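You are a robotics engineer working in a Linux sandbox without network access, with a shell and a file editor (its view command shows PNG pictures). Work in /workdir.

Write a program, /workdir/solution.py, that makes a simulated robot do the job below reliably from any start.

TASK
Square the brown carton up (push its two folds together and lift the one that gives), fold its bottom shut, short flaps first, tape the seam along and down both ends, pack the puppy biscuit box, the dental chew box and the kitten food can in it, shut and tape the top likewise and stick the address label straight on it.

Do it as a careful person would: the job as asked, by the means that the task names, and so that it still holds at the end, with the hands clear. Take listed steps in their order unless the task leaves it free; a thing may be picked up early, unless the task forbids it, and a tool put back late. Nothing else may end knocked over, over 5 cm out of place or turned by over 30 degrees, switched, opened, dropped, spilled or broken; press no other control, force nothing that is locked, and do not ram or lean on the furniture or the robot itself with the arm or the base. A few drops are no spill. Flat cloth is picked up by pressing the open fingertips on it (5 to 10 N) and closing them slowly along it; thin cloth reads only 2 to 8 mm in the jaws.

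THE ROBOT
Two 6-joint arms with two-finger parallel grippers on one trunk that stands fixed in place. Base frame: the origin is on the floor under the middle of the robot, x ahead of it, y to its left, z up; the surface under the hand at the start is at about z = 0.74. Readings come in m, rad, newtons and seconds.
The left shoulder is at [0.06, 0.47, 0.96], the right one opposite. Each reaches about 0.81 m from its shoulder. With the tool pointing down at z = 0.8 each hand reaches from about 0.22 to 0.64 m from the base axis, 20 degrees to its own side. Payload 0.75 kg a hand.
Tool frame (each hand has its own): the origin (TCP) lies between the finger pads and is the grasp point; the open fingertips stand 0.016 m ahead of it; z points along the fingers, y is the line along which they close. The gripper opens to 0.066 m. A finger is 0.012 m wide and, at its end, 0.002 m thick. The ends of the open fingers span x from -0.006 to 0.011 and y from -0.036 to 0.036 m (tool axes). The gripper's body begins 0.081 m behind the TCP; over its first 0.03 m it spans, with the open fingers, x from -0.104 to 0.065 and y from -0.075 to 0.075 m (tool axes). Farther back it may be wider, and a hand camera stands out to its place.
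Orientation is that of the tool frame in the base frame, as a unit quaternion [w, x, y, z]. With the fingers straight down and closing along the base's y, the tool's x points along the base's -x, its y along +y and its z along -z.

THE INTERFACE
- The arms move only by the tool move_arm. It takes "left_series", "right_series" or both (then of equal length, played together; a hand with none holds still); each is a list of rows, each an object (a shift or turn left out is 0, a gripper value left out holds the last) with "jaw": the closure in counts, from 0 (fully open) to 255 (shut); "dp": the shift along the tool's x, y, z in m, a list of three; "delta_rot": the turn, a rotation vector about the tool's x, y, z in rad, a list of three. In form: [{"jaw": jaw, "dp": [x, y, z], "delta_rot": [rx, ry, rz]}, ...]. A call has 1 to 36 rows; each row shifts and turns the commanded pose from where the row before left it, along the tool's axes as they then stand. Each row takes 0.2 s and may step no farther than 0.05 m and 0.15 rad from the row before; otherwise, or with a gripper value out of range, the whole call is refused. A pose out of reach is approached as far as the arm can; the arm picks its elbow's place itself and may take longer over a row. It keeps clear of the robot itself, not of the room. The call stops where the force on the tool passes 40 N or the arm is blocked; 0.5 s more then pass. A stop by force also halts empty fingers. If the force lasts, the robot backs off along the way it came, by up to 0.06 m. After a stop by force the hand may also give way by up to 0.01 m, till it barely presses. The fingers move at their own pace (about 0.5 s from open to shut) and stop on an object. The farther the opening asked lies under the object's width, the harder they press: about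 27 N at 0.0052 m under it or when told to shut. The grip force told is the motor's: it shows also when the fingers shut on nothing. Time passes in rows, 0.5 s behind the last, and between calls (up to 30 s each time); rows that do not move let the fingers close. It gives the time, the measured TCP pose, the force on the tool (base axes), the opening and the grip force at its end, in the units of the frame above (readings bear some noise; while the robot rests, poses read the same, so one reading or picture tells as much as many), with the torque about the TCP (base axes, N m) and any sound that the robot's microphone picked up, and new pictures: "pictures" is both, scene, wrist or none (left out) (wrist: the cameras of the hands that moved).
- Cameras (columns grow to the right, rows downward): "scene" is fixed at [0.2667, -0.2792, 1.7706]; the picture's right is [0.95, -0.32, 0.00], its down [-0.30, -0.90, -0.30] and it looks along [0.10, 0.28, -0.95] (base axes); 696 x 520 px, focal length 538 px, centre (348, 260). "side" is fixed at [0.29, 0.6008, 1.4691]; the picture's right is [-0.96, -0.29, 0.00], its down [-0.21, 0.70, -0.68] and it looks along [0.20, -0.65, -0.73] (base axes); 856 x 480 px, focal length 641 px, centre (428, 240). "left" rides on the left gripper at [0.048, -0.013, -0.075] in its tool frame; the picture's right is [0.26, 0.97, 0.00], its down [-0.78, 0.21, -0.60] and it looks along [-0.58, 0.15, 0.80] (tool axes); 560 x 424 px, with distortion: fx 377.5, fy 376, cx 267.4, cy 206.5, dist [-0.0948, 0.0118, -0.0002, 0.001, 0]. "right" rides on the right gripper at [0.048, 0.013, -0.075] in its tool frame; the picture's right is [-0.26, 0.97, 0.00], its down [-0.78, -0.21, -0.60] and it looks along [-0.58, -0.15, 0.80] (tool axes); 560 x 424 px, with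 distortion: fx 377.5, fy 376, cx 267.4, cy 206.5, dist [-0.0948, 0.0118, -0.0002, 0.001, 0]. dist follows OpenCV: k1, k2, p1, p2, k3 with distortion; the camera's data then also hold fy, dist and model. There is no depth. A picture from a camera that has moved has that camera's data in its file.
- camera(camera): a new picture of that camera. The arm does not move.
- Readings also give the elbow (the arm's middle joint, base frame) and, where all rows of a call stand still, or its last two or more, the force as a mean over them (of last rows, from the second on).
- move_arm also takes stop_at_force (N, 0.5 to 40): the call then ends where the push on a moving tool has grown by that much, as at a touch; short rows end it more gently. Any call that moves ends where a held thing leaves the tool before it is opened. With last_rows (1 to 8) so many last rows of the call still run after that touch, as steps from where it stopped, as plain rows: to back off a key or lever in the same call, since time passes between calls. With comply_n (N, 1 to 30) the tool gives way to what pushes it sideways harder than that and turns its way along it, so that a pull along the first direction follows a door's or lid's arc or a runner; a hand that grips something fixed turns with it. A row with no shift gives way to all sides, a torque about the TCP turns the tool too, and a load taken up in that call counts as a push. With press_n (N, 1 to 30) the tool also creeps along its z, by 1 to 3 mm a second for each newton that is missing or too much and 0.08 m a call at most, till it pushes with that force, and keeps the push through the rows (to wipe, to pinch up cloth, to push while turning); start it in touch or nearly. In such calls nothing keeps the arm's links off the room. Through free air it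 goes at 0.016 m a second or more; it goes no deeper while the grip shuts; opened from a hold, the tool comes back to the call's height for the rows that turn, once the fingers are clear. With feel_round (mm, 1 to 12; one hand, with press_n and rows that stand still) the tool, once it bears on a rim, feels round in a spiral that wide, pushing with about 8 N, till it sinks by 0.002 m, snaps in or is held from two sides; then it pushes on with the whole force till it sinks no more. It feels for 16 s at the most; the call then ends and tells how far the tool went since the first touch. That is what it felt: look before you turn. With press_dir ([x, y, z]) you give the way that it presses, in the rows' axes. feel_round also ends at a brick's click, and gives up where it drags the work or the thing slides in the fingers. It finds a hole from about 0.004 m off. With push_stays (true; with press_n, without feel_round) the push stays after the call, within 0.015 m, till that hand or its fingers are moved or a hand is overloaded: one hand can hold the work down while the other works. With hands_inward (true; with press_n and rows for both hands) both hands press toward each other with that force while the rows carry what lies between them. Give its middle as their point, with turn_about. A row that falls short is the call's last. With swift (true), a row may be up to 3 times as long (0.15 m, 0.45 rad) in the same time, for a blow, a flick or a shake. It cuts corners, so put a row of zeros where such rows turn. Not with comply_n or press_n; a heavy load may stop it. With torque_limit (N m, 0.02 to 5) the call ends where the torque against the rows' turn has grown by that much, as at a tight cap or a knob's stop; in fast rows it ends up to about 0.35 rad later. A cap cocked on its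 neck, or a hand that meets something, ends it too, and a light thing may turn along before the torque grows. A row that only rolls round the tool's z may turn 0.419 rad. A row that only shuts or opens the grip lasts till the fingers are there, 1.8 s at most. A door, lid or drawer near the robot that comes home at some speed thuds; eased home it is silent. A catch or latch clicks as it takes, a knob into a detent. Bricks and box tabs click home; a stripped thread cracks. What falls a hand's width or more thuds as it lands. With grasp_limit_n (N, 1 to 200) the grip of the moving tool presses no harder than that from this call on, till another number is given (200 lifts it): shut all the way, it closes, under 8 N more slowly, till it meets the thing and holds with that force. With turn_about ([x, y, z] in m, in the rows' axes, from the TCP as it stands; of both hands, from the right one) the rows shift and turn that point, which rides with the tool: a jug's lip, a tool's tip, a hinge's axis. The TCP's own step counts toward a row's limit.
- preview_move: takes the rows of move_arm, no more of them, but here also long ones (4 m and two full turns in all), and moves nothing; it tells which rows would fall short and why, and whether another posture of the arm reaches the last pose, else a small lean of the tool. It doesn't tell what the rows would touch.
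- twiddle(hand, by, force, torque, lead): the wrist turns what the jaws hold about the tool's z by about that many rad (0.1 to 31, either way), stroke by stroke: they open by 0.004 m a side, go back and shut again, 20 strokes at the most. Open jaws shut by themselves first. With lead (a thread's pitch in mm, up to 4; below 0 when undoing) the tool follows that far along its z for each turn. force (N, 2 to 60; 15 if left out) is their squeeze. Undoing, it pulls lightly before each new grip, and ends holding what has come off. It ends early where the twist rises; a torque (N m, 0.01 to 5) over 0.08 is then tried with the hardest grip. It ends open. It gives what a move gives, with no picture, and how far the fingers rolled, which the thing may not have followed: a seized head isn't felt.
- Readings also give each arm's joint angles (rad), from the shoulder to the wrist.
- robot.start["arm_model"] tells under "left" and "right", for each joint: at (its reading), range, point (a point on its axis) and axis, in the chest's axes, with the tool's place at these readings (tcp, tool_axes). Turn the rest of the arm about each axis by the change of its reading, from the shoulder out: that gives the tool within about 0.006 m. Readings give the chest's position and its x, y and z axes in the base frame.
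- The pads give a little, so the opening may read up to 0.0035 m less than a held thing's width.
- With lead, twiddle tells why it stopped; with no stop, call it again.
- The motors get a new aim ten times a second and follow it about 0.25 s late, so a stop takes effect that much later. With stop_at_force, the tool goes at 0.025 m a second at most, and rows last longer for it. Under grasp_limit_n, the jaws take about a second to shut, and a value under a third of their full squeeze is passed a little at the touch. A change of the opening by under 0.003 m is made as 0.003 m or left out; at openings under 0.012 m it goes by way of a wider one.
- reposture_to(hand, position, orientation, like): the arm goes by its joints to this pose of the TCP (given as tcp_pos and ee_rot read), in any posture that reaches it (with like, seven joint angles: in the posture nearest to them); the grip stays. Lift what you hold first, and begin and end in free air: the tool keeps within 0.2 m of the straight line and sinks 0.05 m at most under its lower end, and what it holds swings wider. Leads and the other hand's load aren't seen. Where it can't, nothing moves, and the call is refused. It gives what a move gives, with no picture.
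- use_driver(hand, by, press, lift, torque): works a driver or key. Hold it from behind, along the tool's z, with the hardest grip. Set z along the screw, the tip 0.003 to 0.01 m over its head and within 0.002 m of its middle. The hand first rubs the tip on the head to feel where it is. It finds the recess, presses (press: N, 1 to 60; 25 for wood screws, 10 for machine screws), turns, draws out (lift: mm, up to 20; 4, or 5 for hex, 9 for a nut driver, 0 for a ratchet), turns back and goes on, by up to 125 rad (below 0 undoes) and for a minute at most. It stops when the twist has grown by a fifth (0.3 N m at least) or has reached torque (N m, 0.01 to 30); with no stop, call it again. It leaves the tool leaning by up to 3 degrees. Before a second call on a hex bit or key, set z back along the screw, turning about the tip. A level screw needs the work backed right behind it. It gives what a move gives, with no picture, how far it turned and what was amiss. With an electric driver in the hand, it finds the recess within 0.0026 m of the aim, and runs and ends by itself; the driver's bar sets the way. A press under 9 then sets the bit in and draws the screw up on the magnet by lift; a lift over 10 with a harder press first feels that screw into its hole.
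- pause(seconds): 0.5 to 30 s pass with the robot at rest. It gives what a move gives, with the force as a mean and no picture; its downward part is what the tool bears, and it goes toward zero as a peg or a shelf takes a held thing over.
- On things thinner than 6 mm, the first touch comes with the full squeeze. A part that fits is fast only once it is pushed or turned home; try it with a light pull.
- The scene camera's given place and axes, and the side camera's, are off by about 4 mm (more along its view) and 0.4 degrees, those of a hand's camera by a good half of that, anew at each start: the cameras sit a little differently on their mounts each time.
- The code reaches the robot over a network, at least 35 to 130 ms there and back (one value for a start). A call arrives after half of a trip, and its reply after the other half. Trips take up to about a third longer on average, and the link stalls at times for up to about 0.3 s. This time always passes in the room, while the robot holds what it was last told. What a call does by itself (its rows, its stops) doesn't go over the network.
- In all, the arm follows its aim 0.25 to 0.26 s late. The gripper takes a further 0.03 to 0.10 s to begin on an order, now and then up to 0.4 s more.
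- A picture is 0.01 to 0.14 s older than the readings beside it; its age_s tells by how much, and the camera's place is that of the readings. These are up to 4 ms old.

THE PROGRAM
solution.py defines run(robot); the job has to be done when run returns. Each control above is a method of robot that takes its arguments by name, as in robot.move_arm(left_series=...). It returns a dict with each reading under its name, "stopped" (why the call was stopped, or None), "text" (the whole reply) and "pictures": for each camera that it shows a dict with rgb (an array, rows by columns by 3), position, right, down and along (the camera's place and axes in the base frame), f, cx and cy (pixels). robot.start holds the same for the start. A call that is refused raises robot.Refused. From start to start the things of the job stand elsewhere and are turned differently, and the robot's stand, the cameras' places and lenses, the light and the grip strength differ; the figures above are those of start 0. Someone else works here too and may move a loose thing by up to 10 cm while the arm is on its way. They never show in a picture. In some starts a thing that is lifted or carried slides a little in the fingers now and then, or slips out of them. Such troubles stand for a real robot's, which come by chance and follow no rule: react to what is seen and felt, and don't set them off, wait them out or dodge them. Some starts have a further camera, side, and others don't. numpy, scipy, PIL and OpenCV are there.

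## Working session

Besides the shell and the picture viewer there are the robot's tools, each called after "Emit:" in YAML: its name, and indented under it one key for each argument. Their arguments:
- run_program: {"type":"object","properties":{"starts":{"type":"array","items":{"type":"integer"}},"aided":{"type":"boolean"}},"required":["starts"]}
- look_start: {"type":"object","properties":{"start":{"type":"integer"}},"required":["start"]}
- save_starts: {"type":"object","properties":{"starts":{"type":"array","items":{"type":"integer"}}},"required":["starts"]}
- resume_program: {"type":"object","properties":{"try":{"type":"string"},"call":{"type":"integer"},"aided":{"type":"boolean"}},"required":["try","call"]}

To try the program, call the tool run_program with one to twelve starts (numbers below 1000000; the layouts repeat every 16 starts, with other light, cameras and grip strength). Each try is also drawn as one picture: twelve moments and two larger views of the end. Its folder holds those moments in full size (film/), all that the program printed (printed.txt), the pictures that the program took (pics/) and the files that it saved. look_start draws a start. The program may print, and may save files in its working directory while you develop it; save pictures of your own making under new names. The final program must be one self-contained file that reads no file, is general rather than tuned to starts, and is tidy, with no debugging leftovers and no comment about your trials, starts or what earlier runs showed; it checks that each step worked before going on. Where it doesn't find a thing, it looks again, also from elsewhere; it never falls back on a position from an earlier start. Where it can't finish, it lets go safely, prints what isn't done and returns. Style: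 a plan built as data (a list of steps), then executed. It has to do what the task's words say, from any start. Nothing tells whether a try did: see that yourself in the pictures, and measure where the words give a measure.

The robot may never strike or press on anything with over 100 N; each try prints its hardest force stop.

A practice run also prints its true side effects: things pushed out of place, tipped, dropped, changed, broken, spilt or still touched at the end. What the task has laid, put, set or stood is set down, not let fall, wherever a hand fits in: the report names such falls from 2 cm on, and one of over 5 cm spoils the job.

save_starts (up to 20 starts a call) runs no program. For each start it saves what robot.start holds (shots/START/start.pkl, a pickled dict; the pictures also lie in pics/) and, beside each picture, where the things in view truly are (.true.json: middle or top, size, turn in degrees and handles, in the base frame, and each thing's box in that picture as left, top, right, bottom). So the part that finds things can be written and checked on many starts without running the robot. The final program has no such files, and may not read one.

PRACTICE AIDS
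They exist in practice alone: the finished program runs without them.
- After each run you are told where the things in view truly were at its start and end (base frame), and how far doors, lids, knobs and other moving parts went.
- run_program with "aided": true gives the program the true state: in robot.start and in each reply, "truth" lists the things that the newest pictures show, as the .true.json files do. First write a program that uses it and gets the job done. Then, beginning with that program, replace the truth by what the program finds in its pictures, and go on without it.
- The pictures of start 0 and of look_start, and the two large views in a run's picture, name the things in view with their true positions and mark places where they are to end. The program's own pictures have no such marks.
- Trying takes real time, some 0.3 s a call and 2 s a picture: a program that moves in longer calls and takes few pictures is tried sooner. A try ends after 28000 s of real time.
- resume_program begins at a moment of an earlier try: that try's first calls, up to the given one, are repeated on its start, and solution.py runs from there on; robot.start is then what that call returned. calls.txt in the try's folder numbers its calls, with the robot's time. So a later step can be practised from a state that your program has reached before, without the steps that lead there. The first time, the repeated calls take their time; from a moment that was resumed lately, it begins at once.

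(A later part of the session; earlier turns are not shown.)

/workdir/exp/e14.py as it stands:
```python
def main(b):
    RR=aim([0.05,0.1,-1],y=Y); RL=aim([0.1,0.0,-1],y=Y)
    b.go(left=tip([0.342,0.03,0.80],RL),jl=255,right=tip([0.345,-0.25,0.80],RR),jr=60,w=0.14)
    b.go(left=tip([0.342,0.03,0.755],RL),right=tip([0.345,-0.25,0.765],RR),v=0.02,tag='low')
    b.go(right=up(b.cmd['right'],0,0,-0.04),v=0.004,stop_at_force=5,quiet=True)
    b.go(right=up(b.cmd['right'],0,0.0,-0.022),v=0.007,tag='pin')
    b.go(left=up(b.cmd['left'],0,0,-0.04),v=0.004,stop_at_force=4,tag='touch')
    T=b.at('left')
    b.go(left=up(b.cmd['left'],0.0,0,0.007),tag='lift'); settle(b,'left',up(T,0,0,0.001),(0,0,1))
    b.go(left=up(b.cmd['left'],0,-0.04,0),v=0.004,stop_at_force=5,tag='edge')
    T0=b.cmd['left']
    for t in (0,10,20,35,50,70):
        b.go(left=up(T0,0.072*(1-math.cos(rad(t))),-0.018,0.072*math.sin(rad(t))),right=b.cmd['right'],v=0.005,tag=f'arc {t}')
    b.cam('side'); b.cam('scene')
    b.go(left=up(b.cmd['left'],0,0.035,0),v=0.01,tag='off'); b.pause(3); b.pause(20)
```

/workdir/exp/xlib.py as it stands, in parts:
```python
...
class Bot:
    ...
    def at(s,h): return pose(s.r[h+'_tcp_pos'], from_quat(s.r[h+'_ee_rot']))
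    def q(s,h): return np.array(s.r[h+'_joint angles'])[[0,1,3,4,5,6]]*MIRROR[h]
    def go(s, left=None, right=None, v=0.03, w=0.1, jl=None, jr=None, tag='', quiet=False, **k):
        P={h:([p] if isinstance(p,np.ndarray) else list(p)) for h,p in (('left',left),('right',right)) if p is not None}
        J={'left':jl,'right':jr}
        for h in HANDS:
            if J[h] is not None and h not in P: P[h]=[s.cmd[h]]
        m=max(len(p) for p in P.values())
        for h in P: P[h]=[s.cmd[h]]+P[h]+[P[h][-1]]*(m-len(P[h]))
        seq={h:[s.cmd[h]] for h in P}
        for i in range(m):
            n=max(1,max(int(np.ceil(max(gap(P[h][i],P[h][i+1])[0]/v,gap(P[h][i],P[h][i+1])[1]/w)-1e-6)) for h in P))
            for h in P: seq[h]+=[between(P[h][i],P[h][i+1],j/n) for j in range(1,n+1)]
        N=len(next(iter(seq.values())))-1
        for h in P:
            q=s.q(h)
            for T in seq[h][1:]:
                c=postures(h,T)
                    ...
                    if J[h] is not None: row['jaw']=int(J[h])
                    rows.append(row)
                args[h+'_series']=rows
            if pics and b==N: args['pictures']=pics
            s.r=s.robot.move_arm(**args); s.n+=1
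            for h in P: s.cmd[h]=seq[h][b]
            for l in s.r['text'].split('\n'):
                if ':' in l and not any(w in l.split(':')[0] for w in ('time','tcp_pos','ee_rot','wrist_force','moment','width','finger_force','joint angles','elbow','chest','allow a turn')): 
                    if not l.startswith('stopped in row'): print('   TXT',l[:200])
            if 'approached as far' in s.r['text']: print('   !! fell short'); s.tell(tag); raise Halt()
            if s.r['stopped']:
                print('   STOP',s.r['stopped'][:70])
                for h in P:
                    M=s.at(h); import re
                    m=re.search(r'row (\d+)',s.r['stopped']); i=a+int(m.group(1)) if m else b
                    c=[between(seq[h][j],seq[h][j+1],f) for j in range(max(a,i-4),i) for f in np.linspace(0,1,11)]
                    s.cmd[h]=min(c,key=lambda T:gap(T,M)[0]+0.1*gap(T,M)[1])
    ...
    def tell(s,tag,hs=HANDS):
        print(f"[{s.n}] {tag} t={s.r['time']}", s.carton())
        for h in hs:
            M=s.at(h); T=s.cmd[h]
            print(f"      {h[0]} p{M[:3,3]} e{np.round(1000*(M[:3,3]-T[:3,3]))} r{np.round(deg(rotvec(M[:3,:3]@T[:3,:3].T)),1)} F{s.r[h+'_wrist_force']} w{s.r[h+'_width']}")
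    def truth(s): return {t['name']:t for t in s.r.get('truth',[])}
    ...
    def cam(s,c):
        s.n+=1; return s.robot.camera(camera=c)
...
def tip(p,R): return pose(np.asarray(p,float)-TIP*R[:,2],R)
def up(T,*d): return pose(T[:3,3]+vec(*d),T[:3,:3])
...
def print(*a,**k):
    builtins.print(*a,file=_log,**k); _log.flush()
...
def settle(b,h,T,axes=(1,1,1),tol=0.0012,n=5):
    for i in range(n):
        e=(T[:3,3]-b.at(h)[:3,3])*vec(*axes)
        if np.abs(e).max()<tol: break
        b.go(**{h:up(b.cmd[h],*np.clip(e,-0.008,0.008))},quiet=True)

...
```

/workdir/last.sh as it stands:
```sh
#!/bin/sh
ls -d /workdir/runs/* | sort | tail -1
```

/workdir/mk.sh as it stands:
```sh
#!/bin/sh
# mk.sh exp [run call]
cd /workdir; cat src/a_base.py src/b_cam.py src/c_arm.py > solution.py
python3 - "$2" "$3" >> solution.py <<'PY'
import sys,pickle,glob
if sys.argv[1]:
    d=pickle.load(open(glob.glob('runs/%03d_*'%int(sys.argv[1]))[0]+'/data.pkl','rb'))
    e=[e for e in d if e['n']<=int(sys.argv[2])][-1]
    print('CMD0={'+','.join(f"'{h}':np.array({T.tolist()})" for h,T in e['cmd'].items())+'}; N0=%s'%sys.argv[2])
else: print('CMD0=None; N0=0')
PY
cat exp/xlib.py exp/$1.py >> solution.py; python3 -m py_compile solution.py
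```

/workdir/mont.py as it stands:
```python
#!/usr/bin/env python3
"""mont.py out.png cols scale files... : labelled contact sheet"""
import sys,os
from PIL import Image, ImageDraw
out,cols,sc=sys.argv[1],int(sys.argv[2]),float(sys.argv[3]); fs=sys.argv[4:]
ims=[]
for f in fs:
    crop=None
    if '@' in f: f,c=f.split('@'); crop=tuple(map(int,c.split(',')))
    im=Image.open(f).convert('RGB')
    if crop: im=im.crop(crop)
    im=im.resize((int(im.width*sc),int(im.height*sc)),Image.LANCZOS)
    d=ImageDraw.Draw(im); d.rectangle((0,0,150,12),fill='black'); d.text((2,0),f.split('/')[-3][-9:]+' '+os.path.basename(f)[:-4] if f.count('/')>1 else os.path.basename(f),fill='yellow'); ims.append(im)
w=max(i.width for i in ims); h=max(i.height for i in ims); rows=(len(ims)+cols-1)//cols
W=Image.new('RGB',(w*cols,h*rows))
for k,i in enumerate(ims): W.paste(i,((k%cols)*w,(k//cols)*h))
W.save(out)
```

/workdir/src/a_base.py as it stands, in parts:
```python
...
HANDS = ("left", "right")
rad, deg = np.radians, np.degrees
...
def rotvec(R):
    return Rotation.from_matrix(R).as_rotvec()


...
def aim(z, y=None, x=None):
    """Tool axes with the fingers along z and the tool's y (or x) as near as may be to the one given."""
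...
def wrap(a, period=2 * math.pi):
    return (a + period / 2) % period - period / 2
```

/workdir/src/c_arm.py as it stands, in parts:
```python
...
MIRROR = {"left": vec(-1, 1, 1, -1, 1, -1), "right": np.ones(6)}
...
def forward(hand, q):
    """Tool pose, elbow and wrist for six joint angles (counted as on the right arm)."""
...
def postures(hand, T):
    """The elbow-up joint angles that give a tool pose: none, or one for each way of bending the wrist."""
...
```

```bash
cd /workdir; R=$(./last.sh); cat $R/log.txt; ./mont.py v/m.png 2 0.8 $(ls $R/pics/*_side.png | tail -1) $(ls $R/pics/*_scene.png | tail -1)
```

```text
[1]  t=2.4 C[0.46, -0.113, 0.742] yaw-90.0 tilt0 bw=178.0 lw=2.0 
      l p[0.34  0.033 0.818] e[-1.  3.  2.] r[0.3 0.1 0. ] F[-2.3, 4.0, 0.2] w0.0
      r p[ 0.346 -0.247  0.823] e[2. 5. 7.] r[ 0.8 -0.5 -0. ] F[0.7, 0.4, 0.9] w0.0499
[2] low t=3.6 C[0.46, -0.113, 0.742] yaw-90.0 tilt0 bw=178.0 lw=2.0 
      l p[0.343 0.028 0.777] e[ 3. -2.  6.] r[-0.5 -0.4  0.1] F[0.6, 0.1, 1.7] w0.0
      r p[ 0.346 -0.247  0.787] e[1. 5. 6.] r[ 0.8 -0.5 -0. ] F[-0.3, 0.4, 1.5] w0.0499
   STOP stopped in row 6 (right hand): the force on the tool changed by as muc
   TXT stops so far: 1, the hardest at 46 N
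   STOP stopped in row 4 (right hand): the force on the tool passed its limit 
[4] pin t=7.1 C[0.463, -0.111, 0.746] yaw-90.0 tilt2 bw=178.0 lw=2.0 
      r p[ 0.348 -0.245  0.77 ] e[4. 6. 0.] r[ 1.3 -0.7 -0.3] F[0.2, -0.1, 5.1] w0.0499
   TXT stops so far: 1, the hardest at 46 N
   STOP stopped in row 9 (left hand): the force on the tool changed by as much
[5] touch t=9.6 C[0.463, -0.111, 0.746] yaw-90.0 tilt2 bw=178.0 lw=2.0 
      l p[0.343 0.028 0.754] e[ 2. -2.  3.] r[-0.6 -0.2 -0.1] F[1.1, -0.9, 0.9] w0.0
   TXT stops so far: 1, the hardest at 46 N
[6] lift t=10.4 C[0.463, -0.111, 0.746] yaw-90.0 tilt2 bw=178.0 lw=2.0 
      l p[0.341 0.03  0.754] e[ 1.  0. -4.] r[ 0.   0.1 -0.1] F[1.7, -1.9, -1.9] w0.0
   TXT stops so far: 1, the hardest at 46 N
   STOP stopped in row 8 (left hand): the force on the tool changed by as much
[7] edge t=12.7 C[0.463, -0.111, 0.745] yaw-90.0 tilt1 bw=178.0 lw=2.0 
      l p[0.345 0.007 0.761] e[ 5. -0.  3.] r[ 0.1 -0.2 -0.1] F[2.9, -2.7, -0.1] w0.0
   TXT stops so far: 1, the hardest at 46 N
[8] arc 0 t=14.1 C[0.467, -0.118, 0.745] yaw-91.0 tilt1 bw=178.0 lw=2.0 
      l p[ 0.351 -0.     0.764] e[11. 11.  6.] r[ 1.  -0.1  0.2] F[-3.8, 11.3, 1.6] w0.0
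      r p[ 0.349 -0.248  0.771] e[5. 4. 0.] r[ 1.2 -0.6 -0.5] F[-0.7, -3.3, 5.3] w0.0504
   TXT stops so far: 1, the hardest at 46 N
[9] arc 10 t=15.3 C[0.466, -0.12, 0.746] yaw-91.0 tilt2 bw=178.0 lw=2.0 
      l p[ 0.35  -0.004  0.769] e[ 9.  8. -2.] r[ 0.9 -0.   0.3] F[-0.7, 3.0, -1.0] w0.0
      r p[ 0.349 -0.248  0.771] e[5. 4. 1.] r[ 1.2 -0.6 -0.5] F[-0.3, -0.1, 1.3] w0.0502
   TXT stops so far: 1, the hardest at 46 N
[10] arc 20 t=16.6 C[0.466, -0.121, 0.746] yaw-91.0 tilt2 bw=178.0 lw=2.0 
      l p[ 0.348 -0.005  0.775] e[ 3.  6. -7.] r[1.1 0.2 0.2] F[0.2, 0.3, -2.2] w0.0
      r p[ 0.349 -0.248  0.771] e[5. 4. 1.] r[ 1.2 -0.6 -0.5] F[0.4, -0.5, 1.2] w0.0502
   TXT stops so far: 1, the hardest at 46 N
[11] arc 35 t=18.1 C[0.466, -0.121, 0.745] yaw-91.0 tilt2 bw=178.0 lw=2.0 
      l p[ 0.354 -0.007  0.793] e[ 0.  4. -7.] r[ 1.1  0.2 -0.1] F[0.0, 0.3, -2.6] w0.0
      r p[ 0.349 -0.248  0.771] e[5. 4. 1.] r[ 1.2 -0.6 -0.5] F[0.0, 0.5, 1.0] w0.0502
   TXT stops so far: 1, the hardest at 46 N
[12] arc 50 t=19.5 C[0.466, -0.121, 0.745] yaw-91.0 tilt2 bw=178.0 lw=2.0 
      l p[ 0.367 -0.01   0.813] e[1. 1. 0.] r[ 0.3 -0.1 -0.1] F[-1.3, 1.4, -1.0] w0.0
      r p[ 0.349 -0.248  0.771] e[5. 4. 1.] r[ 1.2 -0.6 -0.5] F[0.0, -0.3, 0.5] w0.0502
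   TXT stops so far: 1, the hardest at 46 N
[13] arc 70 t=21.3 C[0.466, -0.121, 0.745] yaw-91.0 tilt2 bw=178.0 lw=2.0 
      l p[ 0.39  -0.011  0.836] e[ 2. -0. 10.] r[-0.5 -0.5 -0.1] F[-3.5, 4.8, 0.3] w0.0
      r p[ 0.349 -0.248  0.771] e[5. 4. 1.] r[ 1.3 -0.6 -0.5] F[0.7, -0.4, 1.6] w0.0499
   TXT stops so far: 1, the hardest at 46 N
[16] off t=23.2 C[0.466, -0.121, 0.745] yaw-91.0 tilt2 bw=178.0 lw=2.0 
      l p[0.39  0.024 0.823] e[ 2.  0. -3.] r[0.3 0.1 0. ] F[3.5, -5.8, -1.1] w0.0
[17] pause t=26.8 C[0.467, -0.121, 0.745] yaw-91.0 tilt2 bw=178.0 lw=2.0 
[18] pause t=47.5 C[0.468, -0.121, 0.745] yaw-91.0 tilt1 bw=178.0 lw=2.0 
```

View /workdir/v/m.png

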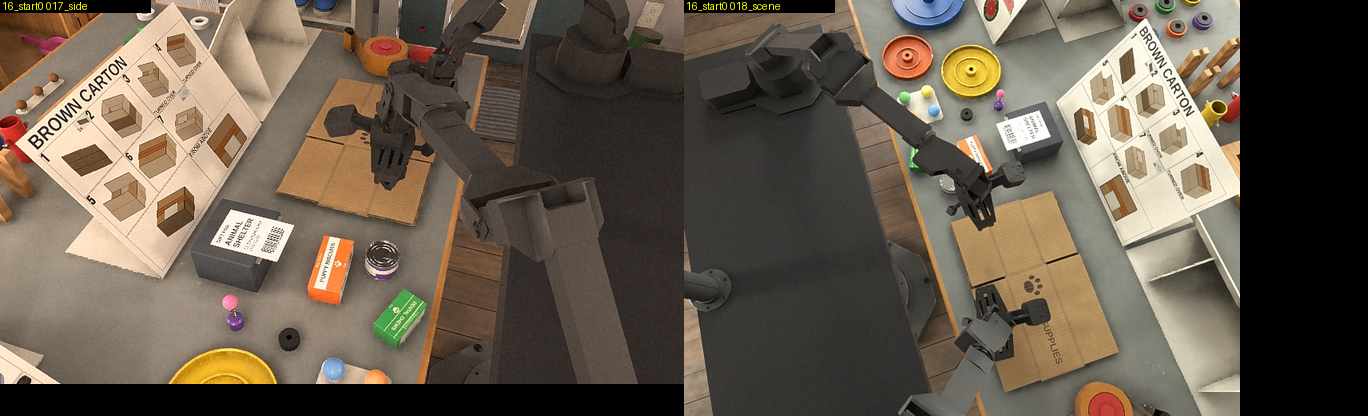

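```bash
cd /workdir; cat > exp/fitk.py <<'EOF'
import pickle,glob
exec(open('src/a_base.py').read()); exec(open('src/c_arm.py').read())
np.set_printoptions(suppress=True,precision=3,linewidth=200)
def jac(h,q):
    T=forward(h,q)[0]; J=np.zeros((6,6))
    for i in range(6):
        d=np.zeros(6); d[i]=1e-5; U=forward(h,q+d)[0]
        J[:3,i]=(U[:3,3]-T[:3,3])/1e-5; J[3:,i]=rotvec(U[:3,:3]@T[:3,:3].T)/1e-5
    return J
E=[];TAU=[];H=[]
for f in sorted(glob.glob('runs/*/data.pkl')):
    if int(f[5:8]) in (8,13,14): continue
    for e in pickle.load(open(f,'rb')):
        r=e['r']
        if r['stopped']: continue
        for h in HANDS:
            q=np.array(r[h+'_joint angles'])[[0,1,3,4,5,6]]*MIRROR[h]
            c=postures(h,e['cmd'][h])
            if not c: continue
            qc=min(c,key=lambda a:np.abs(wrap(a-q)).sum())
            E.append(wrap(qc-q)); TAU.append(-jac(h,q).T@np.r_[r[h+'_wrist_force'],r[h+'_moment']]); H.append(h=='left')
E=np.array(E);TAU=np.array(TAU);H=np.array(H)
import matplotlib; matplotlib.use('Agg'); import matplotlib.pyplot as plt
fig,ax=plt.subplots(2,3,figsize=(13,7))
for i,a in enumerate(ax.flat):
    a.plot(E[H,i],TAU[H,i],'b.',E[~H,i],TAU[~H,i],'r.',ms=3); a.grid(); a.set_title(f'q{i}')
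plt.tight_layout(); plt.savefig('v/m.png',dpi=90)
EOF
python3 exp/fitk.py
```

```text
Traceback (most recent call last):
  File "/workdir/exp/fitk.py", line 23, in <module>
    import matplotlib; matplotlib.use('Agg'); import matplotlib.pyplot as plt
    ^^^^^^^^^^^^^^^^^
ModuleNotFoundError: No module named 'matplotlib'
```

View /workdir/v/m.png

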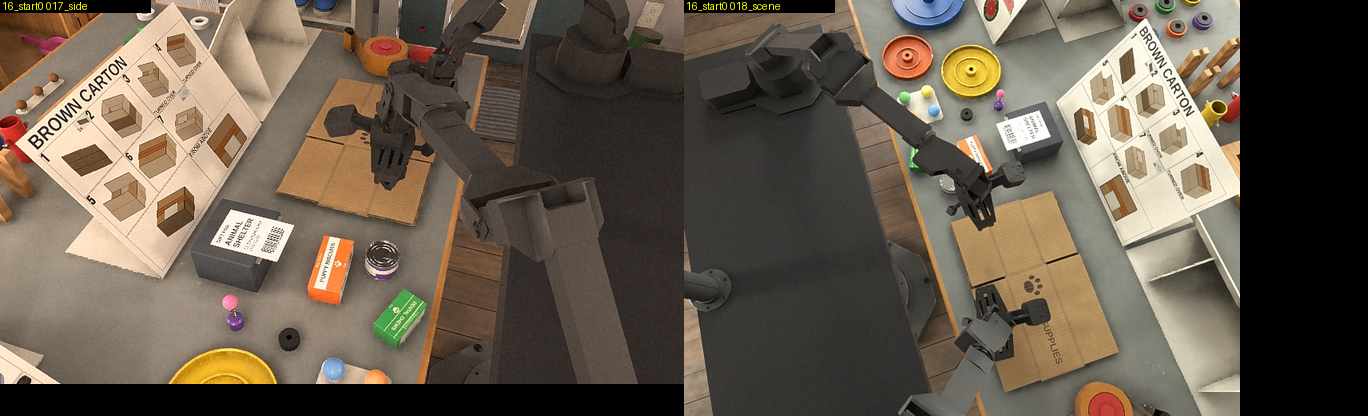

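```bash
cd /workdir; cat > exp/plot.py <<'EOF'
import numpy as np, cv2
def plot(series,title='',w=420,h=300,line=False):
    im=np.full((h,w,3),255,np.uint8)
    xs=np.concatenate([np.asarray(s[0],float) for s in series]); ys=np.concatenate([np.asarray(s[1],float) for s in series])
    x0,x1,y0,y1=xs.min(),xs.max()+1e-9,ys.min(),ys.max()+1e-9
    P=lambda x,y:(int(40+(x-x0)/(x1-x0)*(w-50)),int(h-22-(y-y0)/(y1-y0)*(h-40)))
    def ticks(a,b):
        s=10**np.floor(np.log10((b-a)/3)); s*=[1,2,5,10][int(np.searchsorted([1.5,3.5,7.5],(b-a)/5/s))]
        return np.arange(np.ceil(a/s),np.floor(b/s)+1)*s
    for t in ticks(x0,x1): cv2.line(im,P(t,y0),P(t,y1),(220,)*3); cv2.putText(im,f'{t:.3g}',(P(t,y0)[0]-12,h-6),0,0.35,0)
    for t in ticks(y0,y1): cv2.line(im,P(x0,t),P(x1,t),(220,)*3); cv2.putText(im,f'{t:.3g}',(2,P(x0,t)[1]+4),0,0.35,0)
    for s,c in zip(series,[(255,0,0),(0,0,255),(0,150,0),(0,140,255),(200,0,200),(0,0,0)]):
        pts=[P(x,y) for x,y in zip(s[0],s[1])]
        for p in pts: cv2.circle(im,p,2,c,-1)
        if line: cv2.polylines(im,[np.array(pts)],False,c)
    cv2.putText(im,title,(44,13),0,0.45,0); return im
def sheet(ims,cols,path='v/m.png'):
    ims=ims+[np.full_like(ims[0],255)]*(-len(ims)%cols)
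    cv2.imwrite(path,np.vstack([np.hstack(ims[i:i+cols]) for i in range(0,len(ims),cols)]))
EOF
sed -i '/^import matplotlib/,$d' exp/fitk.py; cat >> exp/fitk.py <<'EOF'
exec(open('exp/plot.py').read())
sheet([plot([(E[H,i],TAU[H,i]),(E[~H,i],TAU[~H,i])],f'q{i}') for i in range(6)],3)
for i in range(6):
    for m in (H,~H):
        A=np.c_[E[m,i],np.ones(m.sum())]; k=np.linalg.lstsq(A,TAU[m,i],rcond=None)[0]; print(i,k,np.std(A@k-TAU[m,i]).round(3))
EOF
python3 exp/fitk.py
```

```text
0 [71.158  0.013] 0.371
0 [74.561  0.137] 0.436
1 [90.146  0.235] 2.245
1 [-0.591 -0.034] 0.71
2 [35.905 -0.322] 0.896
2 [ 8.021 -0.38 ] 0.698
3 [25.266 -0.045] 0.318
3 [2.108 0.493] 0.945
4 [21.148 -0.292] 0.573
4 [16.621 -0.182] 0.539
5 [ 7.41  -0.037] 0.087
5 [-0.173  0.083] 0.19
```

View /workdir/v/m.png

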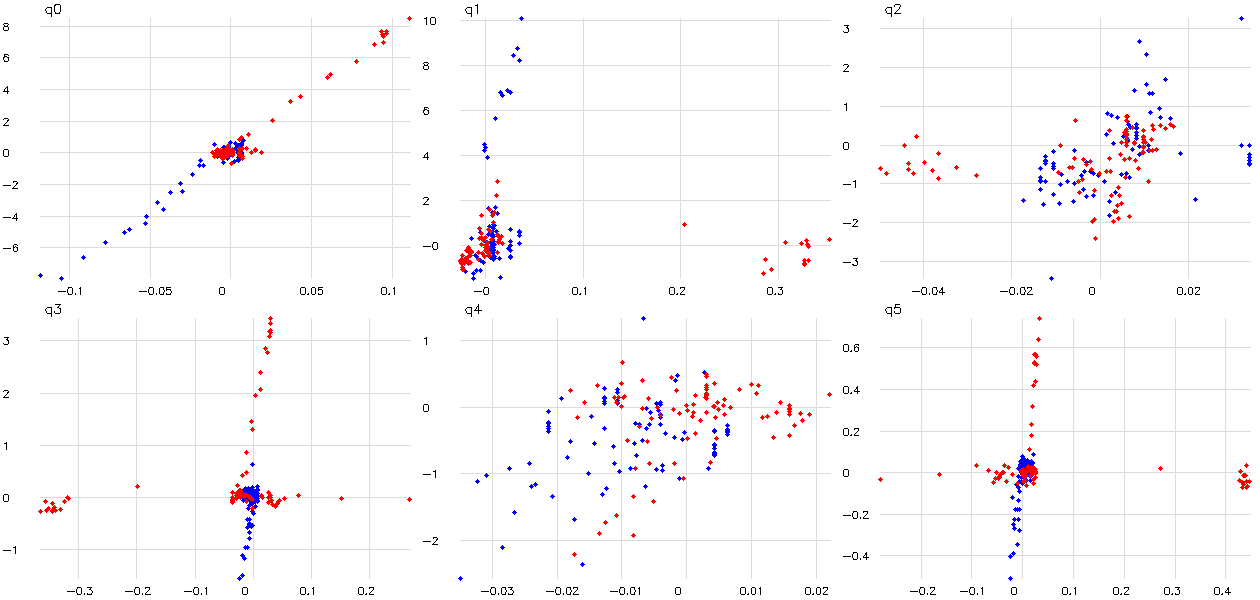

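```bash
cd /workdir; sed -i "s/            E.append(wrap(qc-q));/            if np.abs(wrap(qc-q))[1:].max()>0.05 or int(f[5:8]) in (9,10): continue\n            E.append(wrap(qc-q));/" exp/fitk.py; python3 exp/fitk.py; grep -l "approached as far" runs/*/log.txt
```

```text
0 [70.964 -0.003] 0.401
0 [75.126  0.124] 0.433
1 [87.726  0.458] 2.432
1 [36.637  0.236] 0.578
2 [38.479 -0.362] 0.98
2 [73.173 -0.797] 0.67
3 [32.881  0.019] 0.342
3 [25.37  0.75] 0.902
4 [38.368 -0.006] 0.586
4 [29.891 -0.309] 0.544
5 [ 7.738 -0.057] 0.085
5 [3.951 0.071] 0.195
runs/014_start0/log.txt
```

View /workdir/v/m.png

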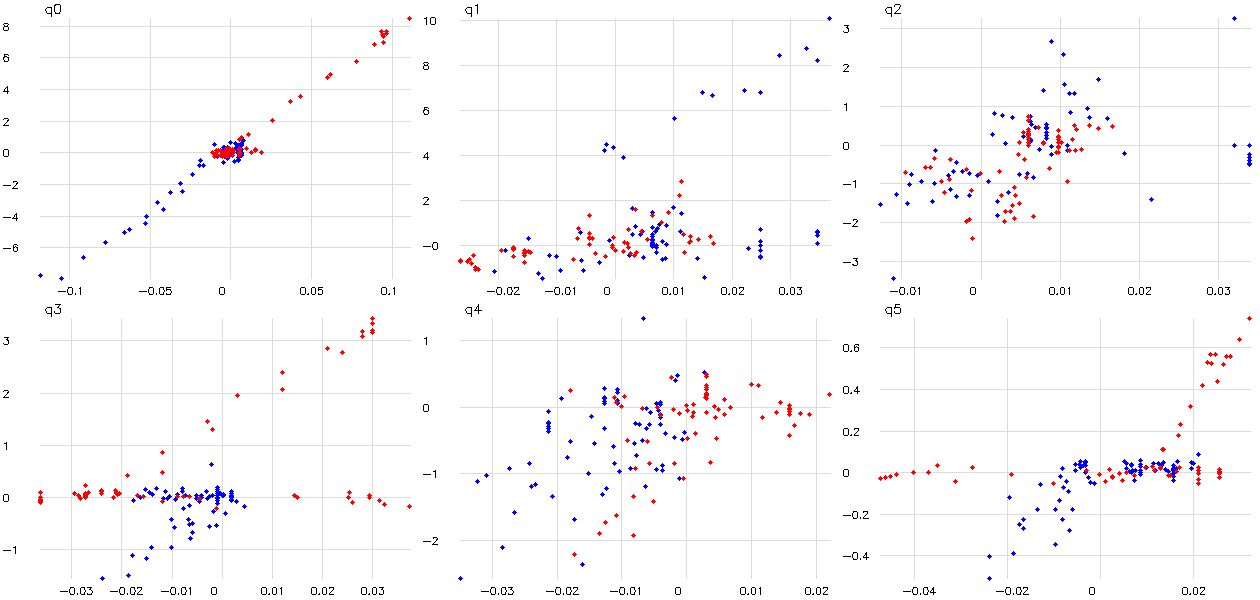

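```bash
cd /workdir; python3 - <<'EOF'
s=open('/workdir/exp/e14.py').read()
s=s.replace("-0.25,","-0.215,").replace("0,0.0,-0.022),v=0.007","0,0.0,-0.013),v=0.004").replace("RR=aim([0.05,0.1,-1],y=Y)","RR=aim([0.05,0.1,-1],y=-X)")
s=s.replace("[0.345,-0.215","[0.365,-0.205").replace("-0.018,0.072","-0.024,0.072")
open('/workdir/exp/e14.py','w').write(s)
s=open('/workdir/exp/xlib.py').read()
s=s.replace("if not l.startswith('stopped in row')","if not l.startswith(('stopped in row','stops so far'))")
open('/workdir/exp/xlib.py','w').write(s)
EOF
sed -i 's/RR=aim(\[0.05,0.1,-1\],y=-X)/RR=aim([0.05,0.1,-1],y=X)/' exp/e14.py; ./mk.sh e14
```

```text
(no output)
```

Emit:
run_program:
  starts: [0]
  aided: true

```text
start 0: the program ran to its end; ended at 49 s after 18 calls; force stops 0; side effects: wj carton back bottom is still touched; picture: runs/017_start0/film.png
truly, at the start (base frame, m): brown carton middle [0.46, -0.113, 0.742], turned -90.0 degrees; puppy biscuit box middle [0.445, 0.137, 0.759], turned -86.0 degrees; brown carton inside top [0.415, -0.113, 0.828], turned -90.0 degrees; dental chew box middle [0.316, 0.192, 0.756], turned 68.0 degrees; kitten food can middle [0.369, 0.095, 0.759], turned -88.0 degrees; address label middle [0.575, 0.147, 0.815], turned -90.0 degrees; brown carton left bottom flap middle [0.37, -0.077, 0.749], turned to 0.0 degrees (shut 90.0, open 0.0); brown carton front bottom flap middle [0.366, -0.113, 0.742], turned to 0.0 degrees (shut 90.0, open 0.0); brown carton left wall middle [0.46, -0.077, 0.749], turned to 2.0 degrees (shut 90.0, open 0.0); orange ball middle [0.327, 0.301, 0.762], turned -90.0 degrees; brown carton back bottom flap middle [0.366, -0.282, 0.752], turned to 0.0 degrees (shut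 90.0, open 0.0); blue ball middle [0.389, 0.301, 0.762], turned -90.0 degrees; brown carton back wall middle [0.46, -0.282, 0.752], turned to 178.0 degrees (shut 90.0, open 0.0); brown carton left top flap middle [0.55, -0.077, 0.749], turned to 0.0 degrees (shut 90.0, open 0.0); brown carton front top flap middle [0.554, -0.113, 0.742], turned to 0.0 degrees (shut 90.0, open 0.0); thumb nut middle [0.47, 0.27, 0.747], turned -90.0 degrees
truly, at the end (base frame, m): brown carton middle [0.462, -0.111, 0.742], turned -90.0 degrees; puppy biscuit box middle [0.445, 0.137, 0.759], turned -86.0 degrees; brown carton inside top [0.417, -0.111, 0.829], turned -90.0 degrees; dental chew box middle [0.316, 0.192, 0.756], turned 68.0 degrees; kitten food can middle [0.369, 0.095, 0.759], turned -88.0 degrees; address label middle [0.575, 0.147, 0.815], turned -90.0 degrees; brown carton back bottom flap middle [0.367, -0.281, 0.751], turned to 0.4 degrees (shut 90.0, open 0.0); brown carton front bottom flap middle [0.368, -0.111, 0.742], turned to 0.0 degrees (shut 90.0, open 0.0); brown carton left bottom flap middle [0.372, -0.076, 0.749], turned to 0.0 degrees (shut 90.0, open 0.0); brown carton back wall middle [0.461, -0.281, 0.752], turned to 178.0 degrees (shut 90.0, open 0.0); brown carton left wall middle [0.462, -0.076, 0.749], turned to 2.0 degrees (shut 90.0, open 0.0); brown carton left top flap middle [0.552, -0.076, 0.749], turned to 0.0 degrees (shut 90.0, open 0.0); brown carton back top flap middle [0.555, -0.281, 0.752], turned to 0.0 degrees (shut 90.0, open 0.0); brown carton front top flap middle [0.555, -0.111, 0.742], turned to 0.0 degrees (shut 90.0, open 0.0); label feeder middle [0.601, 0.147, 0.777], turned -90.0 degrees; thumb nut middle [0.47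, 0.27, 0.747], turned -90.0 degrees
truly, parts that move: brown carton left bottom flap turns from 90 (shut) to 0 (open) degrees: 0 at the start, 0 to 0 on the way, 0 at the end; brown carton front bottom flap turns from 90 (shut) to 0 (open) degrees: 0 at the start, 0 to 0 on the way, 0 at the end; brown carton left wall turns from 90 (shut) to 0 (open) degrees: 2 at the start, 2 to 2 on the way, 2 at the end; brown carton back bottom flap turns from 90 (shut) to 0 (open) degrees: 0 at the start, 0 to 0.6 on the way, 0.4 at the end; brown carton back wall turns from 90 (shut) to 0 (open) degrees: 178 at the start, 178 to 178 on the way, 178 at the end; brown carton left top flap turns from 90 (shut) to 0 (open) degrees: 0 at the start, 0 to 0 on the way, 0 at the end; brown carton front top flap turns from 90 (shut) to 0 (open) degrees: 0 at the start, 0 to 0 on the way, 0 at the end; brown carton back top flap turns from 90 (shut) to 0 (open) degrees: 0 at the start, 0 to 0 on the way, 0 at the end
```

```bash
cd /workdir; R=$(./last.sh); cat $R/log.txt
```

```text
[1]  t=3.0 C[0.46, -0.113, 0.742] yaw-90.0 tilt0 bw=178.0 lw=2.0 
      l p[0.341 0.032 0.818] e[0. 2. 2.] r[ 0.2  0.4 -0.2] F[-2.2, 4.0, 0.3] w0.0
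      r p[ 0.365 -0.2    0.824] e[1. 6. 8.] r[ 0.8 -0.6  0.7] F[0.8, 0.3, 0.8] w0.0499
[2] low t=4.2 C[0.46, -0.113, 0.742] yaw-90.0 tilt0 bw=178.0 lw=2.0 
      l p[0.344 0.028 0.777] e[ 3. -2.  6.] r[-0.4 -0.1 -0.3] F[0.7, 0.0, 1.7] w0.0
      r p[ 0.366 -0.201  0.787] e[1. 5. 6.] r[ 0.9 -0.6 -0.1] F[-0.3, 0.2, 0.5] w0.0499
   STOP stopped in row 7 (right hand): the force on the tool changed by as muc
[4] pin t=7.6 C[0.461, -0.111, 0.742] yaw-90.0 tilt0 bw=178.0 lw=2.0 
      r p[ 0.367 -0.2    0.769] e[ 3.  7. 13.] r[ 1.4 -0.7 -0.1] F[-6.5, -8.1, 24.0] w0.0506
   STOP stopped in row 9 (left hand): the force on the tool changed by as much
[5] touch t=10.0 C[0.461, -0.111, 0.742] yaw-90.0 tilt0 bw=178.0 lw=2.0 
      l p[0.343 0.028 0.754] e[ 3. -2.  3.] r[-0.3  0.2 -0.5] F[-1.3, 1.2, 1.0] w0.0
[6] lift t=10.9 C[0.461, -0.111, 0.742] yaw-90.0 tilt0 bw=178.0 lw=2.0 
      l p[0.342 0.03  0.754] e[ 1.  0. -4.] r[ 0.4  0.6 -0.3] F[-0.7, 0.0, -1.4] w0.0
   STOP stopped in row 10 (left hand): the force on the tool changed by as muc
[7] edge t=14.1 C[0.461, -0.111, 0.742] yaw-90.0 tilt0 bw=178.0 lw=2.0 
      l p[ 0.345 -0.009  0.765] e[ 4. -0.  7.] r[ 0.   0.2 -0.5] F[-1.4, 2.8, -0.2] w0.0
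[8] arc 0 t=15.7 C[0.462, -0.111, 0.742] yaw-90.0 tilt0 bw=178.0 lw=2.0 
      l p[ 0.348 -0.032  0.768] e[ 8.  1. 10.] r[-0.3 -0.  -0.5] F[-2.6, 5.1, 0.8] w0.0
      r p[ 0.367 -0.199  0.769] e[ 3.  7. 13.] r[ 1.3 -0.6 -0.1] F[-0.6, -0.2, 1.9] w0.0502
[9] arc 10 t=16.9 C[0.462, -0.111, 0.742] yaw-90.0 tilt0 bw=178.0 lw=2.0 
      l p[ 0.348 -0.032  0.771] e[6. 1. 1.] r[ 0.1  0.2 -0.3] F[0.9, -2.3, 0.1] w0.0
      r p[ 0.367 -0.199  0.769] e[ 3.  7. 14.] r[ 1.3 -0.6 -0.1] F[-0.4, -0.4, 1.4] w0.0502
[10] arc 20 t=18.1 C[0.462, -0.111, 0.742] yaw-90.0 tilt0 bw=178.0 lw=2.0 
      l p[ 0.346 -0.029  0.775] e[ 1.  4. -8.] r[ 0.9  0.7 -0.2] F[-0.5, -0.3, -2.0] w0.0
      r p[ 0.367 -0.199  0.769] e[ 3.  7. 14.] r[ 1.3 -0.6 -0.1] F[0.0, -0.7, 1.8] w0.0502
[11] arc 35 t=19.8 C[0.462, -0.111, 0.742] yaw-90.0 tilt0 bw=178.0 lw=2.0 
      l p[ 0.354 -0.031  0.793] e[ 1.  3. -6.] r[ 0.8  0.7 -0.2] F[-0.1, -0.4, -2.2] w0.0
      r p[ 0.367 -0.199  0.769] e[ 3.  7. 14.] r[ 1.3 -0.6 -0.1] F[-0.1, -1.6, 1.2] w0.0502
[12] arc 50 t=21.2 C[0.462, -0.111, 0.742] yaw-90.0 tilt0 bw=178.0 lw=2.0 
      l p[ 0.369 -0.035  0.822] e[ 3. -1.  9.] r[-0.5 -0.  -0.1] F[-2.3, 5.0, -0.6] w0.0
      r p[ 0.367 -0.199  0.769] e[ 3.  7. 14.] r[ 1.3 -0.6 -0.1] F[-0.9, -0.9, 1.0] w0.0502
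[13] arc 70 t=23.0 C[0.462, -0.111, 0.742] yaw-90.0 tilt0 bw=178.0 lw=2.0 
      l p[ 0.391 -0.035  0.836] e[ 3. -2. 10.] r[-0.6 -0.  -0.1] F[-4.3, 5.8, 0.1] w0.0
      r p[ 0.367 -0.199  0.769] e[ 3.  7. 14.] r[ 1.3 -0.6 -0.1] F[-0.5, -0.4, 1.0] w0.0502
[16] off t=24.7 C[0.462, -0.111, 0.742] yaw-90.0 tilt0 bw=178.0 lw=2.0 
      l p[0.391 0.002 0.822] e[ 3.  0. -3.] r[ 0.2  0.7 -0.2] F[3.9, -6.0, -0.5] w0.0
[17] pause t=28.3 C[0.462, -0.111, 0.742] yaw-90.0 tilt0 bw=178.0 lw=2.0 
[18] pause t=48.9 C[0.462, -0.111, 0.742] yaw-90.0 tilt0 bw=178.0 lw=2.0 
```

```bash
cd /workdir; python3 - <<'EOF'
import pickle
for run,h in (('017','right'),('012','left'),('015','left')):
    print(run)
    for e in pickle.load(open(f'runs/{run}_start0/data.pkl','rb')):
        r=e['r']; print(e['n'],e['tag'],r['time'],r[h+'_wrist_force'],r[h+'_tcp_pos'],(1000*(r[h+'_tcp_pos']-e['cmd'][h][:3,3])).round(1))
EOF
```

```text
017
1  3.0 [0.8, 0.3, 0.8] [0.365, -0.2003, 0.8239] [0.8 6.3 8. ]
2 low 4.2 [-0.3, 0.2, 0.5] [0.3656, -0.2013, 0.7871] [1.4 5.3 6.2]
3  6.2 [-1.2, -0.4, 4.1] [0.3663, -0.2011, 0.769] [2.1 5.5 0.1]
4 pin 7.6 [-6.5, -8.1, 24.0] [0.3675, -0.1999, 0.769] [ 3.3  6.7 13.1]
5 touch 10.0 [-1.3, -0.4, 5.2] [0.3674, -0.1995, 0.7692] [ 3.2  7.1 13.3]
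6 lift 10.9 [-2.1, -1.1, 3.6] [0.3674, -0.1995, 0.7693] [ 3.2  7.1 13.4]
7 edge 14.1 [-0.5, -0.4, 1.8] [0.3674, -0.1995, 0.7694] [ 3.2  7.1 13.5]
8 arc 0 15.7 [-0.6, -0.2, 1.9] [0.3674, -0.1994, 0.7694] [ 3.2  7.2 13.5]
9 arc 10 16.9 [-0.4, -0.4, 1.4] [0.3674, -0.1994, 0.7695] [ 3.2  7.2 13.6]
10 arc 20 18.1 [0.0, -0.7, 1.8] [0.3674, -0.1994, 0.7695] [ 3.2  7.2 13.6]
11 arc 35 19.8 [-0.1, -1.6, 1.2] [0.3674, -0.1994, 0.7695] [ 3.2  7.2 13.6]
12 arc 50 21.2 [-0.9, -0.9, 1.0] [0.3674, -0.1994, 0.7695] [ 3.2  7.2 13.6]
13 arc 70 23.0 [-0.5, -0.4, 1.0] [0.3674, -0.1994, 0.7695] [ 3.2  7.2 13.6]
16 off 24.7 [-0.1, -0.8, 1.2] [0.3673, -0.1993, 0.7695] [ 3.1  7.3 13.6]
012
1  3.2 [-1.7, 4.1, 0.6] [0.3017, -0.0783, 0.814] [1.8 4.9 0.5]
2  4.5 [-0.6, 3.9, 2.1] [0.3029, -0.0798, 0.7696] [3.  3.4 1.1]
3 ltouch 6.3 [2.2, -0.2, 1.0] [0.3038, -0.0822, 0.7566] [3.9 1.  0.1]
4 rtouch 8.7 [-0.8, 2.0, 3.4] [0.3035, -0.0815, 0.7563] [ 3.6  1.7 -0.2]
5 lift 9.5 [1.1, -3.2, -1.6] [0.3028, -0.0797, 0.7575] [ 2.9  3.5 -9. ]
6  10.3 [0.8, -3.4, -3.2] [0.3025, -0.0795, 0.7621] [  2.6   3.7 -10. ]
7  11.6 [-0.4, 1.6, -1.4] [0.3106, -0.0785, 0.7648] [-0.3  4.7 -7.3]
8  12.4 [-1.1, 2.0, -0.4] [0.311, -0.0791, 0.7654] [ 0.1  4.1 -5. ]
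9  13.2 [-1.5, 1.8, 1.1] [0.3116, -0.0803, 0.7669] [ 0.7  2.9 -1.2]
10  14.0 [-1.0, 3.1, 1.1] [0.3121, -0.0815, 0.7678] [1.2 1.7 3.5]
11  14.8 [-0.3, 2.0, 1.7] [0.3125, -0.0817, 0.7642] [1.6 1.5 4.6]
12  16.1 [-2.7, 3.3, 1.1] [0.3212, -0.0824, 0.7621] [-0.7  0.8  2.5]
13  17.3 [-0.7, 3.4, 1.1] [0.3323, -0.0822, 0.7631] [-0.6  1.   3.5]
14 pin 19.3 [-3.9, 7.5, 16.1] [0.3377, -0.0917, 0.7595] [ 4.8 -8.5 24.9]
16 fold 21.1 [-1.5, 3.4, 5.0] [0.3377, -0.092, 0.7597] [ 4.8 -8.8 25.1]
17 arc 8 22.4 [-1.1, 2.2, 1.8] [0.3377, -0.0921, 0.7599] [ 4.8 -8.9 25.3]
18 arc 16 23.6 [-0.8, 1.5, 1.5] [0.3377, -0.0922, 0.76] [ 4.8 -9.  25.4]
19 arc 30 25.6 [-0.9, 1.6, 1.3] [0.3375, -0.0923, 0.76] [ 4.6 -9.1 25.4]
20 arc 45 27.4 [-1.1, -0.3, 0.2] [0.3375, -0.0923, 0.76] [ 4.6 -9.1 25.4]
015
1  3.4 [-5.3, 4.8, 0.8] [0.467, -0.0635, 0.8126] [-3.  -3.1 -0.2]
2 low 4.6 [-2.3, 2.6, 1.9] [0.4676, -0.0631, 0.7798] [-2.4 -2.7  2. ]
3  6.5 [2.0, -0.9, 1.4] [0.4691, -0.0637, 0.765] [-0.9 -3.3  0. ]
4 pin 8.2 [-2.2, 2.7, 11.1] [0.472, -0.0653, 0.7639] [  2.  -10.9  26.9]
5 touch 10.0 [-2.3, 3.6, 4.3] [0.4719, -0.0656, 0.7642] [  1.9 -11.2  27.2]
6 lift 10.8 [-2.3, 1.6, 1.8] [0.4719, -0.0657, 0.7644] [  1.9 -11.3  27.4]
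7 edge 13.4 [-1.7, 1.6, 0.6] [0.4727, -0.0654, 0.7648] [  2.7 -11.   27.8]
8 arc 0 14.4 [-1.0, 0.8, -0.5] [0.4728, -0.0654, 0.7648] [  2.8 -11.   27.8]
9 arc 10 15.7 [-1.6, 0.8, -0.3] [0.4727, -0.0654, 0.7649] [  2.7 -11.   27.9]
10 arc 20 17.2 [-1.0, 1.7, 0.2] [0.4727, -0.0655, 0.7649] [  2.7 -11.1  27.9]
11 arc 35 18.8 [-0.5, 0.8, 0.5] [0.4727, -0.0655, 0.7649] [  2.7 -11.1  27.9]
12 arc 50 20.4 [-1.4, 0.3, 0.1] [0.4727, -0.0655, 0.7648] [  2.7 -11.1  27.8]
```

```bash
cd /workdir; python3 - <<'EOF'
s=open('/workdir/exp/xlib.py').read()
s=s.replace("            if J[h] is not None and h not in P: P[h]=[s.cmd[h]]","            if (J[h] is not None or h in s.hold) and h not in P: P[h]=[s.cmd[h]]")
s=s.replace("s.n=N0\n","s.n=N0; s.hold=set()\n")
s=s.replace("                for h in P:\n                    M=s.at(h); import re","                for h in [h for h in P if h not in s.hold]:\n                    M=s.at(h); import re")
open('/workdir/exp/xlib.py','w').write(s)
EOF
cat > exp/e15.py <<'EOF'
def main(b):
    RL=aim([0.30,-0.5,-1],y=X); RR=aim([0,0.1,-1],y=Y); y0=-0.10
    b.go(left=tip([0.305,y0,0.80],RL),jl=255,right=tip([0.42,-0.425,0.82],RR),jr=255,w=0.14,quiet=True)
    b.go(left=tip([0.305,y0,0.755],RL),right=tip([0.42,-0.425,0.76],RR),v=0.02,quiet=True)
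    b.go(left=up(b.cmd['left'],0,0,-0.04),v=0.004,stop_at_force=4,tag='ltouch')
    T=b.at('left')
    b.go(right=up(b.cmd['right'],0,0,-0.04),v=0.004,stop_at_force=4,tag='rtouch')
    b.go(left=up(b.cmd['left'],0,0,0.006),right=up(b.cmd['right'],0,0,0.005),quiet=True)
    for k in range(3):
        b.go(left=up(b.cmd['left'],0.009,0,0),v=0.004,quiet=True)
        settle(b,'left',up(T,0,0,0.0065),(0,0,1))
    b.tell('pushed')
    b.go(left=up(b.cmd['left'],-0.004,0.007,-0.022),v=0.004,tag='pin'); b.hold={'left'}
    b.go(right=up(b.cmd['right'],0,0.028,0),v=0.004,tag='fold')
    T0=b.cmd['right']
    for t in (8,16,30,45):
        b.go(right=up(T0,0,0.17*(1-math.cos(rad(t))),0.17*(math.sin(rad(t))-0.035)),v=0.008,tag=f'arc {t}')
    b.cam('side'); b.cam('scene')
EOF
./mk.sh e15
```

```text
(no output)
```

Emit:
run_program:
  starts: [0]
  aided: true

```text
start 0: the program ran to its end; ended at 34 s after 29 calls; force stops 0; side effects: wj carton left bottom is still touched; wj carton front bottom is still touched; picture: runs/018_start0/film.png
truly, at the start (base frame, m): brown carton middle [0.46, -0.113, 0.742], turned -90.0 degrees; puppy biscuit box middle [0.445, 0.137, 0.759], turned -86.0 degrees; brown carton inside top [0.415, -0.113, 0.828], turned -90.0 degrees; dental chew box middle [0.316, 0.192, 0.756], turned 68.0 degrees; kitten food can middle [0.369, 0.095, 0.759], turned -88.0 degrees; address label middle [0.575, 0.147, 0.815], turned -90.0 degrees; brown carton left bottom flap middle [0.37, -0.077, 0.749], turned to 0.0 degrees (shut 90.0, open 0.0); brown carton front bottom flap middle [0.366, -0.113, 0.742], turned to 0.0 degrees (shut 90.0, open 0.0); brown carton left wall middle [0.46, -0.077, 0.749], turned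 to 2.0 degrees (shut 90.0, open 0.0); orange ball middle [0.327, 0.301, 0.762], turned -90.0 degrees; brown carton back bottom flap middle [0.366, -0.282, 0.752], turned to 0.0 degrees (shut 90.0, open 0.0); blue ball middle [0.389, 0.301, 0.762], turned -90.0 degrees; brown carton back wall middle [0.46, -0.282, 0.752], turned to 178.0 degrees (shut 90.0, open 0.0); brown carton left top flap middle [0.55, -0.077, 0.749], turned to 0.0 degrees (shut 90.0, open 0.0); brown carton front top flap middle [0.554, -0.113, 0.742], turned to 0.0 degrees (shut 90.0, open 0.0); thumb nut middle [0.47, 0.27, 0.747], turned -90.0 degrees
truly, at the end (base frame, m): brown carton middle [0.474, -0.114, 0.742], turned -90.0 degrees; puppy biscuit box middle [0.445, 0.137, 0.759], turned -86.0 degrees; brown carton inside top [0.429, -0.114, 0.828], turned -90.0 degrees; dental chew box middle [0.316, 0.192, 0.756], turned 68.0 degrees; kitten food can middle [0.369, 0.095, 0.759], turned -88.0 degrees; address label middle [0.575, 0.147, 0.815], turned -90.0 degrees; brown carton front bottom flap middle [0.38, -0.114, 0.742], turned to -0.0 degrees (shut 90.0, open 0.0); brown carton left bottom flap middle [0.384, -0.079, 0.748], turned to 0.4 degrees (shut 90.0, open 0.0); brown carton back bottom flap middle [0.379, -0.284, 0.752], turned to -0.0 degrees (shut 90.0, open 0.0); brown carton left wall middle [0.474, -0.079, 0.749], turned to 2.0 degrees (shut 90.0, open 0.0); brown carton back wall middle [0.473, -0.284, 0.752], turned to 178.0 degrees (shut 90.0, open 0.0); brown carton back top flap middle [0.567, -0.285, 0.752], turned to 0.0 degrees (shut 90.0, open 0.0); red tape gun middle [0.474, -0.515, 0.769], turned 5.0 degrees; brown carton left top flap middle [0.564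, -0.08, 0.749], turned to 0.0 degrees (shut 90.0, open 0.0); brown carton front top flap middle [0.568, -0.115, 0.742], turned to 0.0 degrees (shut 90.0, open 0.0); label feeder middle [0.601, 0.147, 0.777], turned -90.0 degrees
truly, parts that move: brown carton left bottom flap turns from 90 (shut) to 0 (open) degrees: 0 at the start, 0 to 0.4 on the way, 0.4 at the end; brown carton front bottom flap turns from 90 (shut) to 0 (open) degrees: 0 at the start, 0 to 0 on the way, -0 at the end; brown carton left wall turns from 90 (shut) to 0 (open) degrees: 2 at the start, 2 to 2 on the way, 2 at the end; brown carton back bottom flap turns from 90 (shut) to 0 (open) degrees: 0 at the start, 0 to 0 on the way, -0 at the end; brown carton back wall turns from 90 (shut) to 0 (open) degrees: 178 at the start, 178 to 178 on the way, 178 at the end; brown carton left top flap turns from 90 (shut) to 0 (open) degrees: 0 at the start, 0 to 0 on the way, 0 at the end; brown carton front top flap turns from 90 (shut) to 0 (open) degrees: 0 at the start, 0 to 0 on the way, 0 at the end; brown carton back top flap turns from 90 (shut) to 0 (open) degrees: 0 at the start, 0 to 0 on the way, 0 at the end
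```

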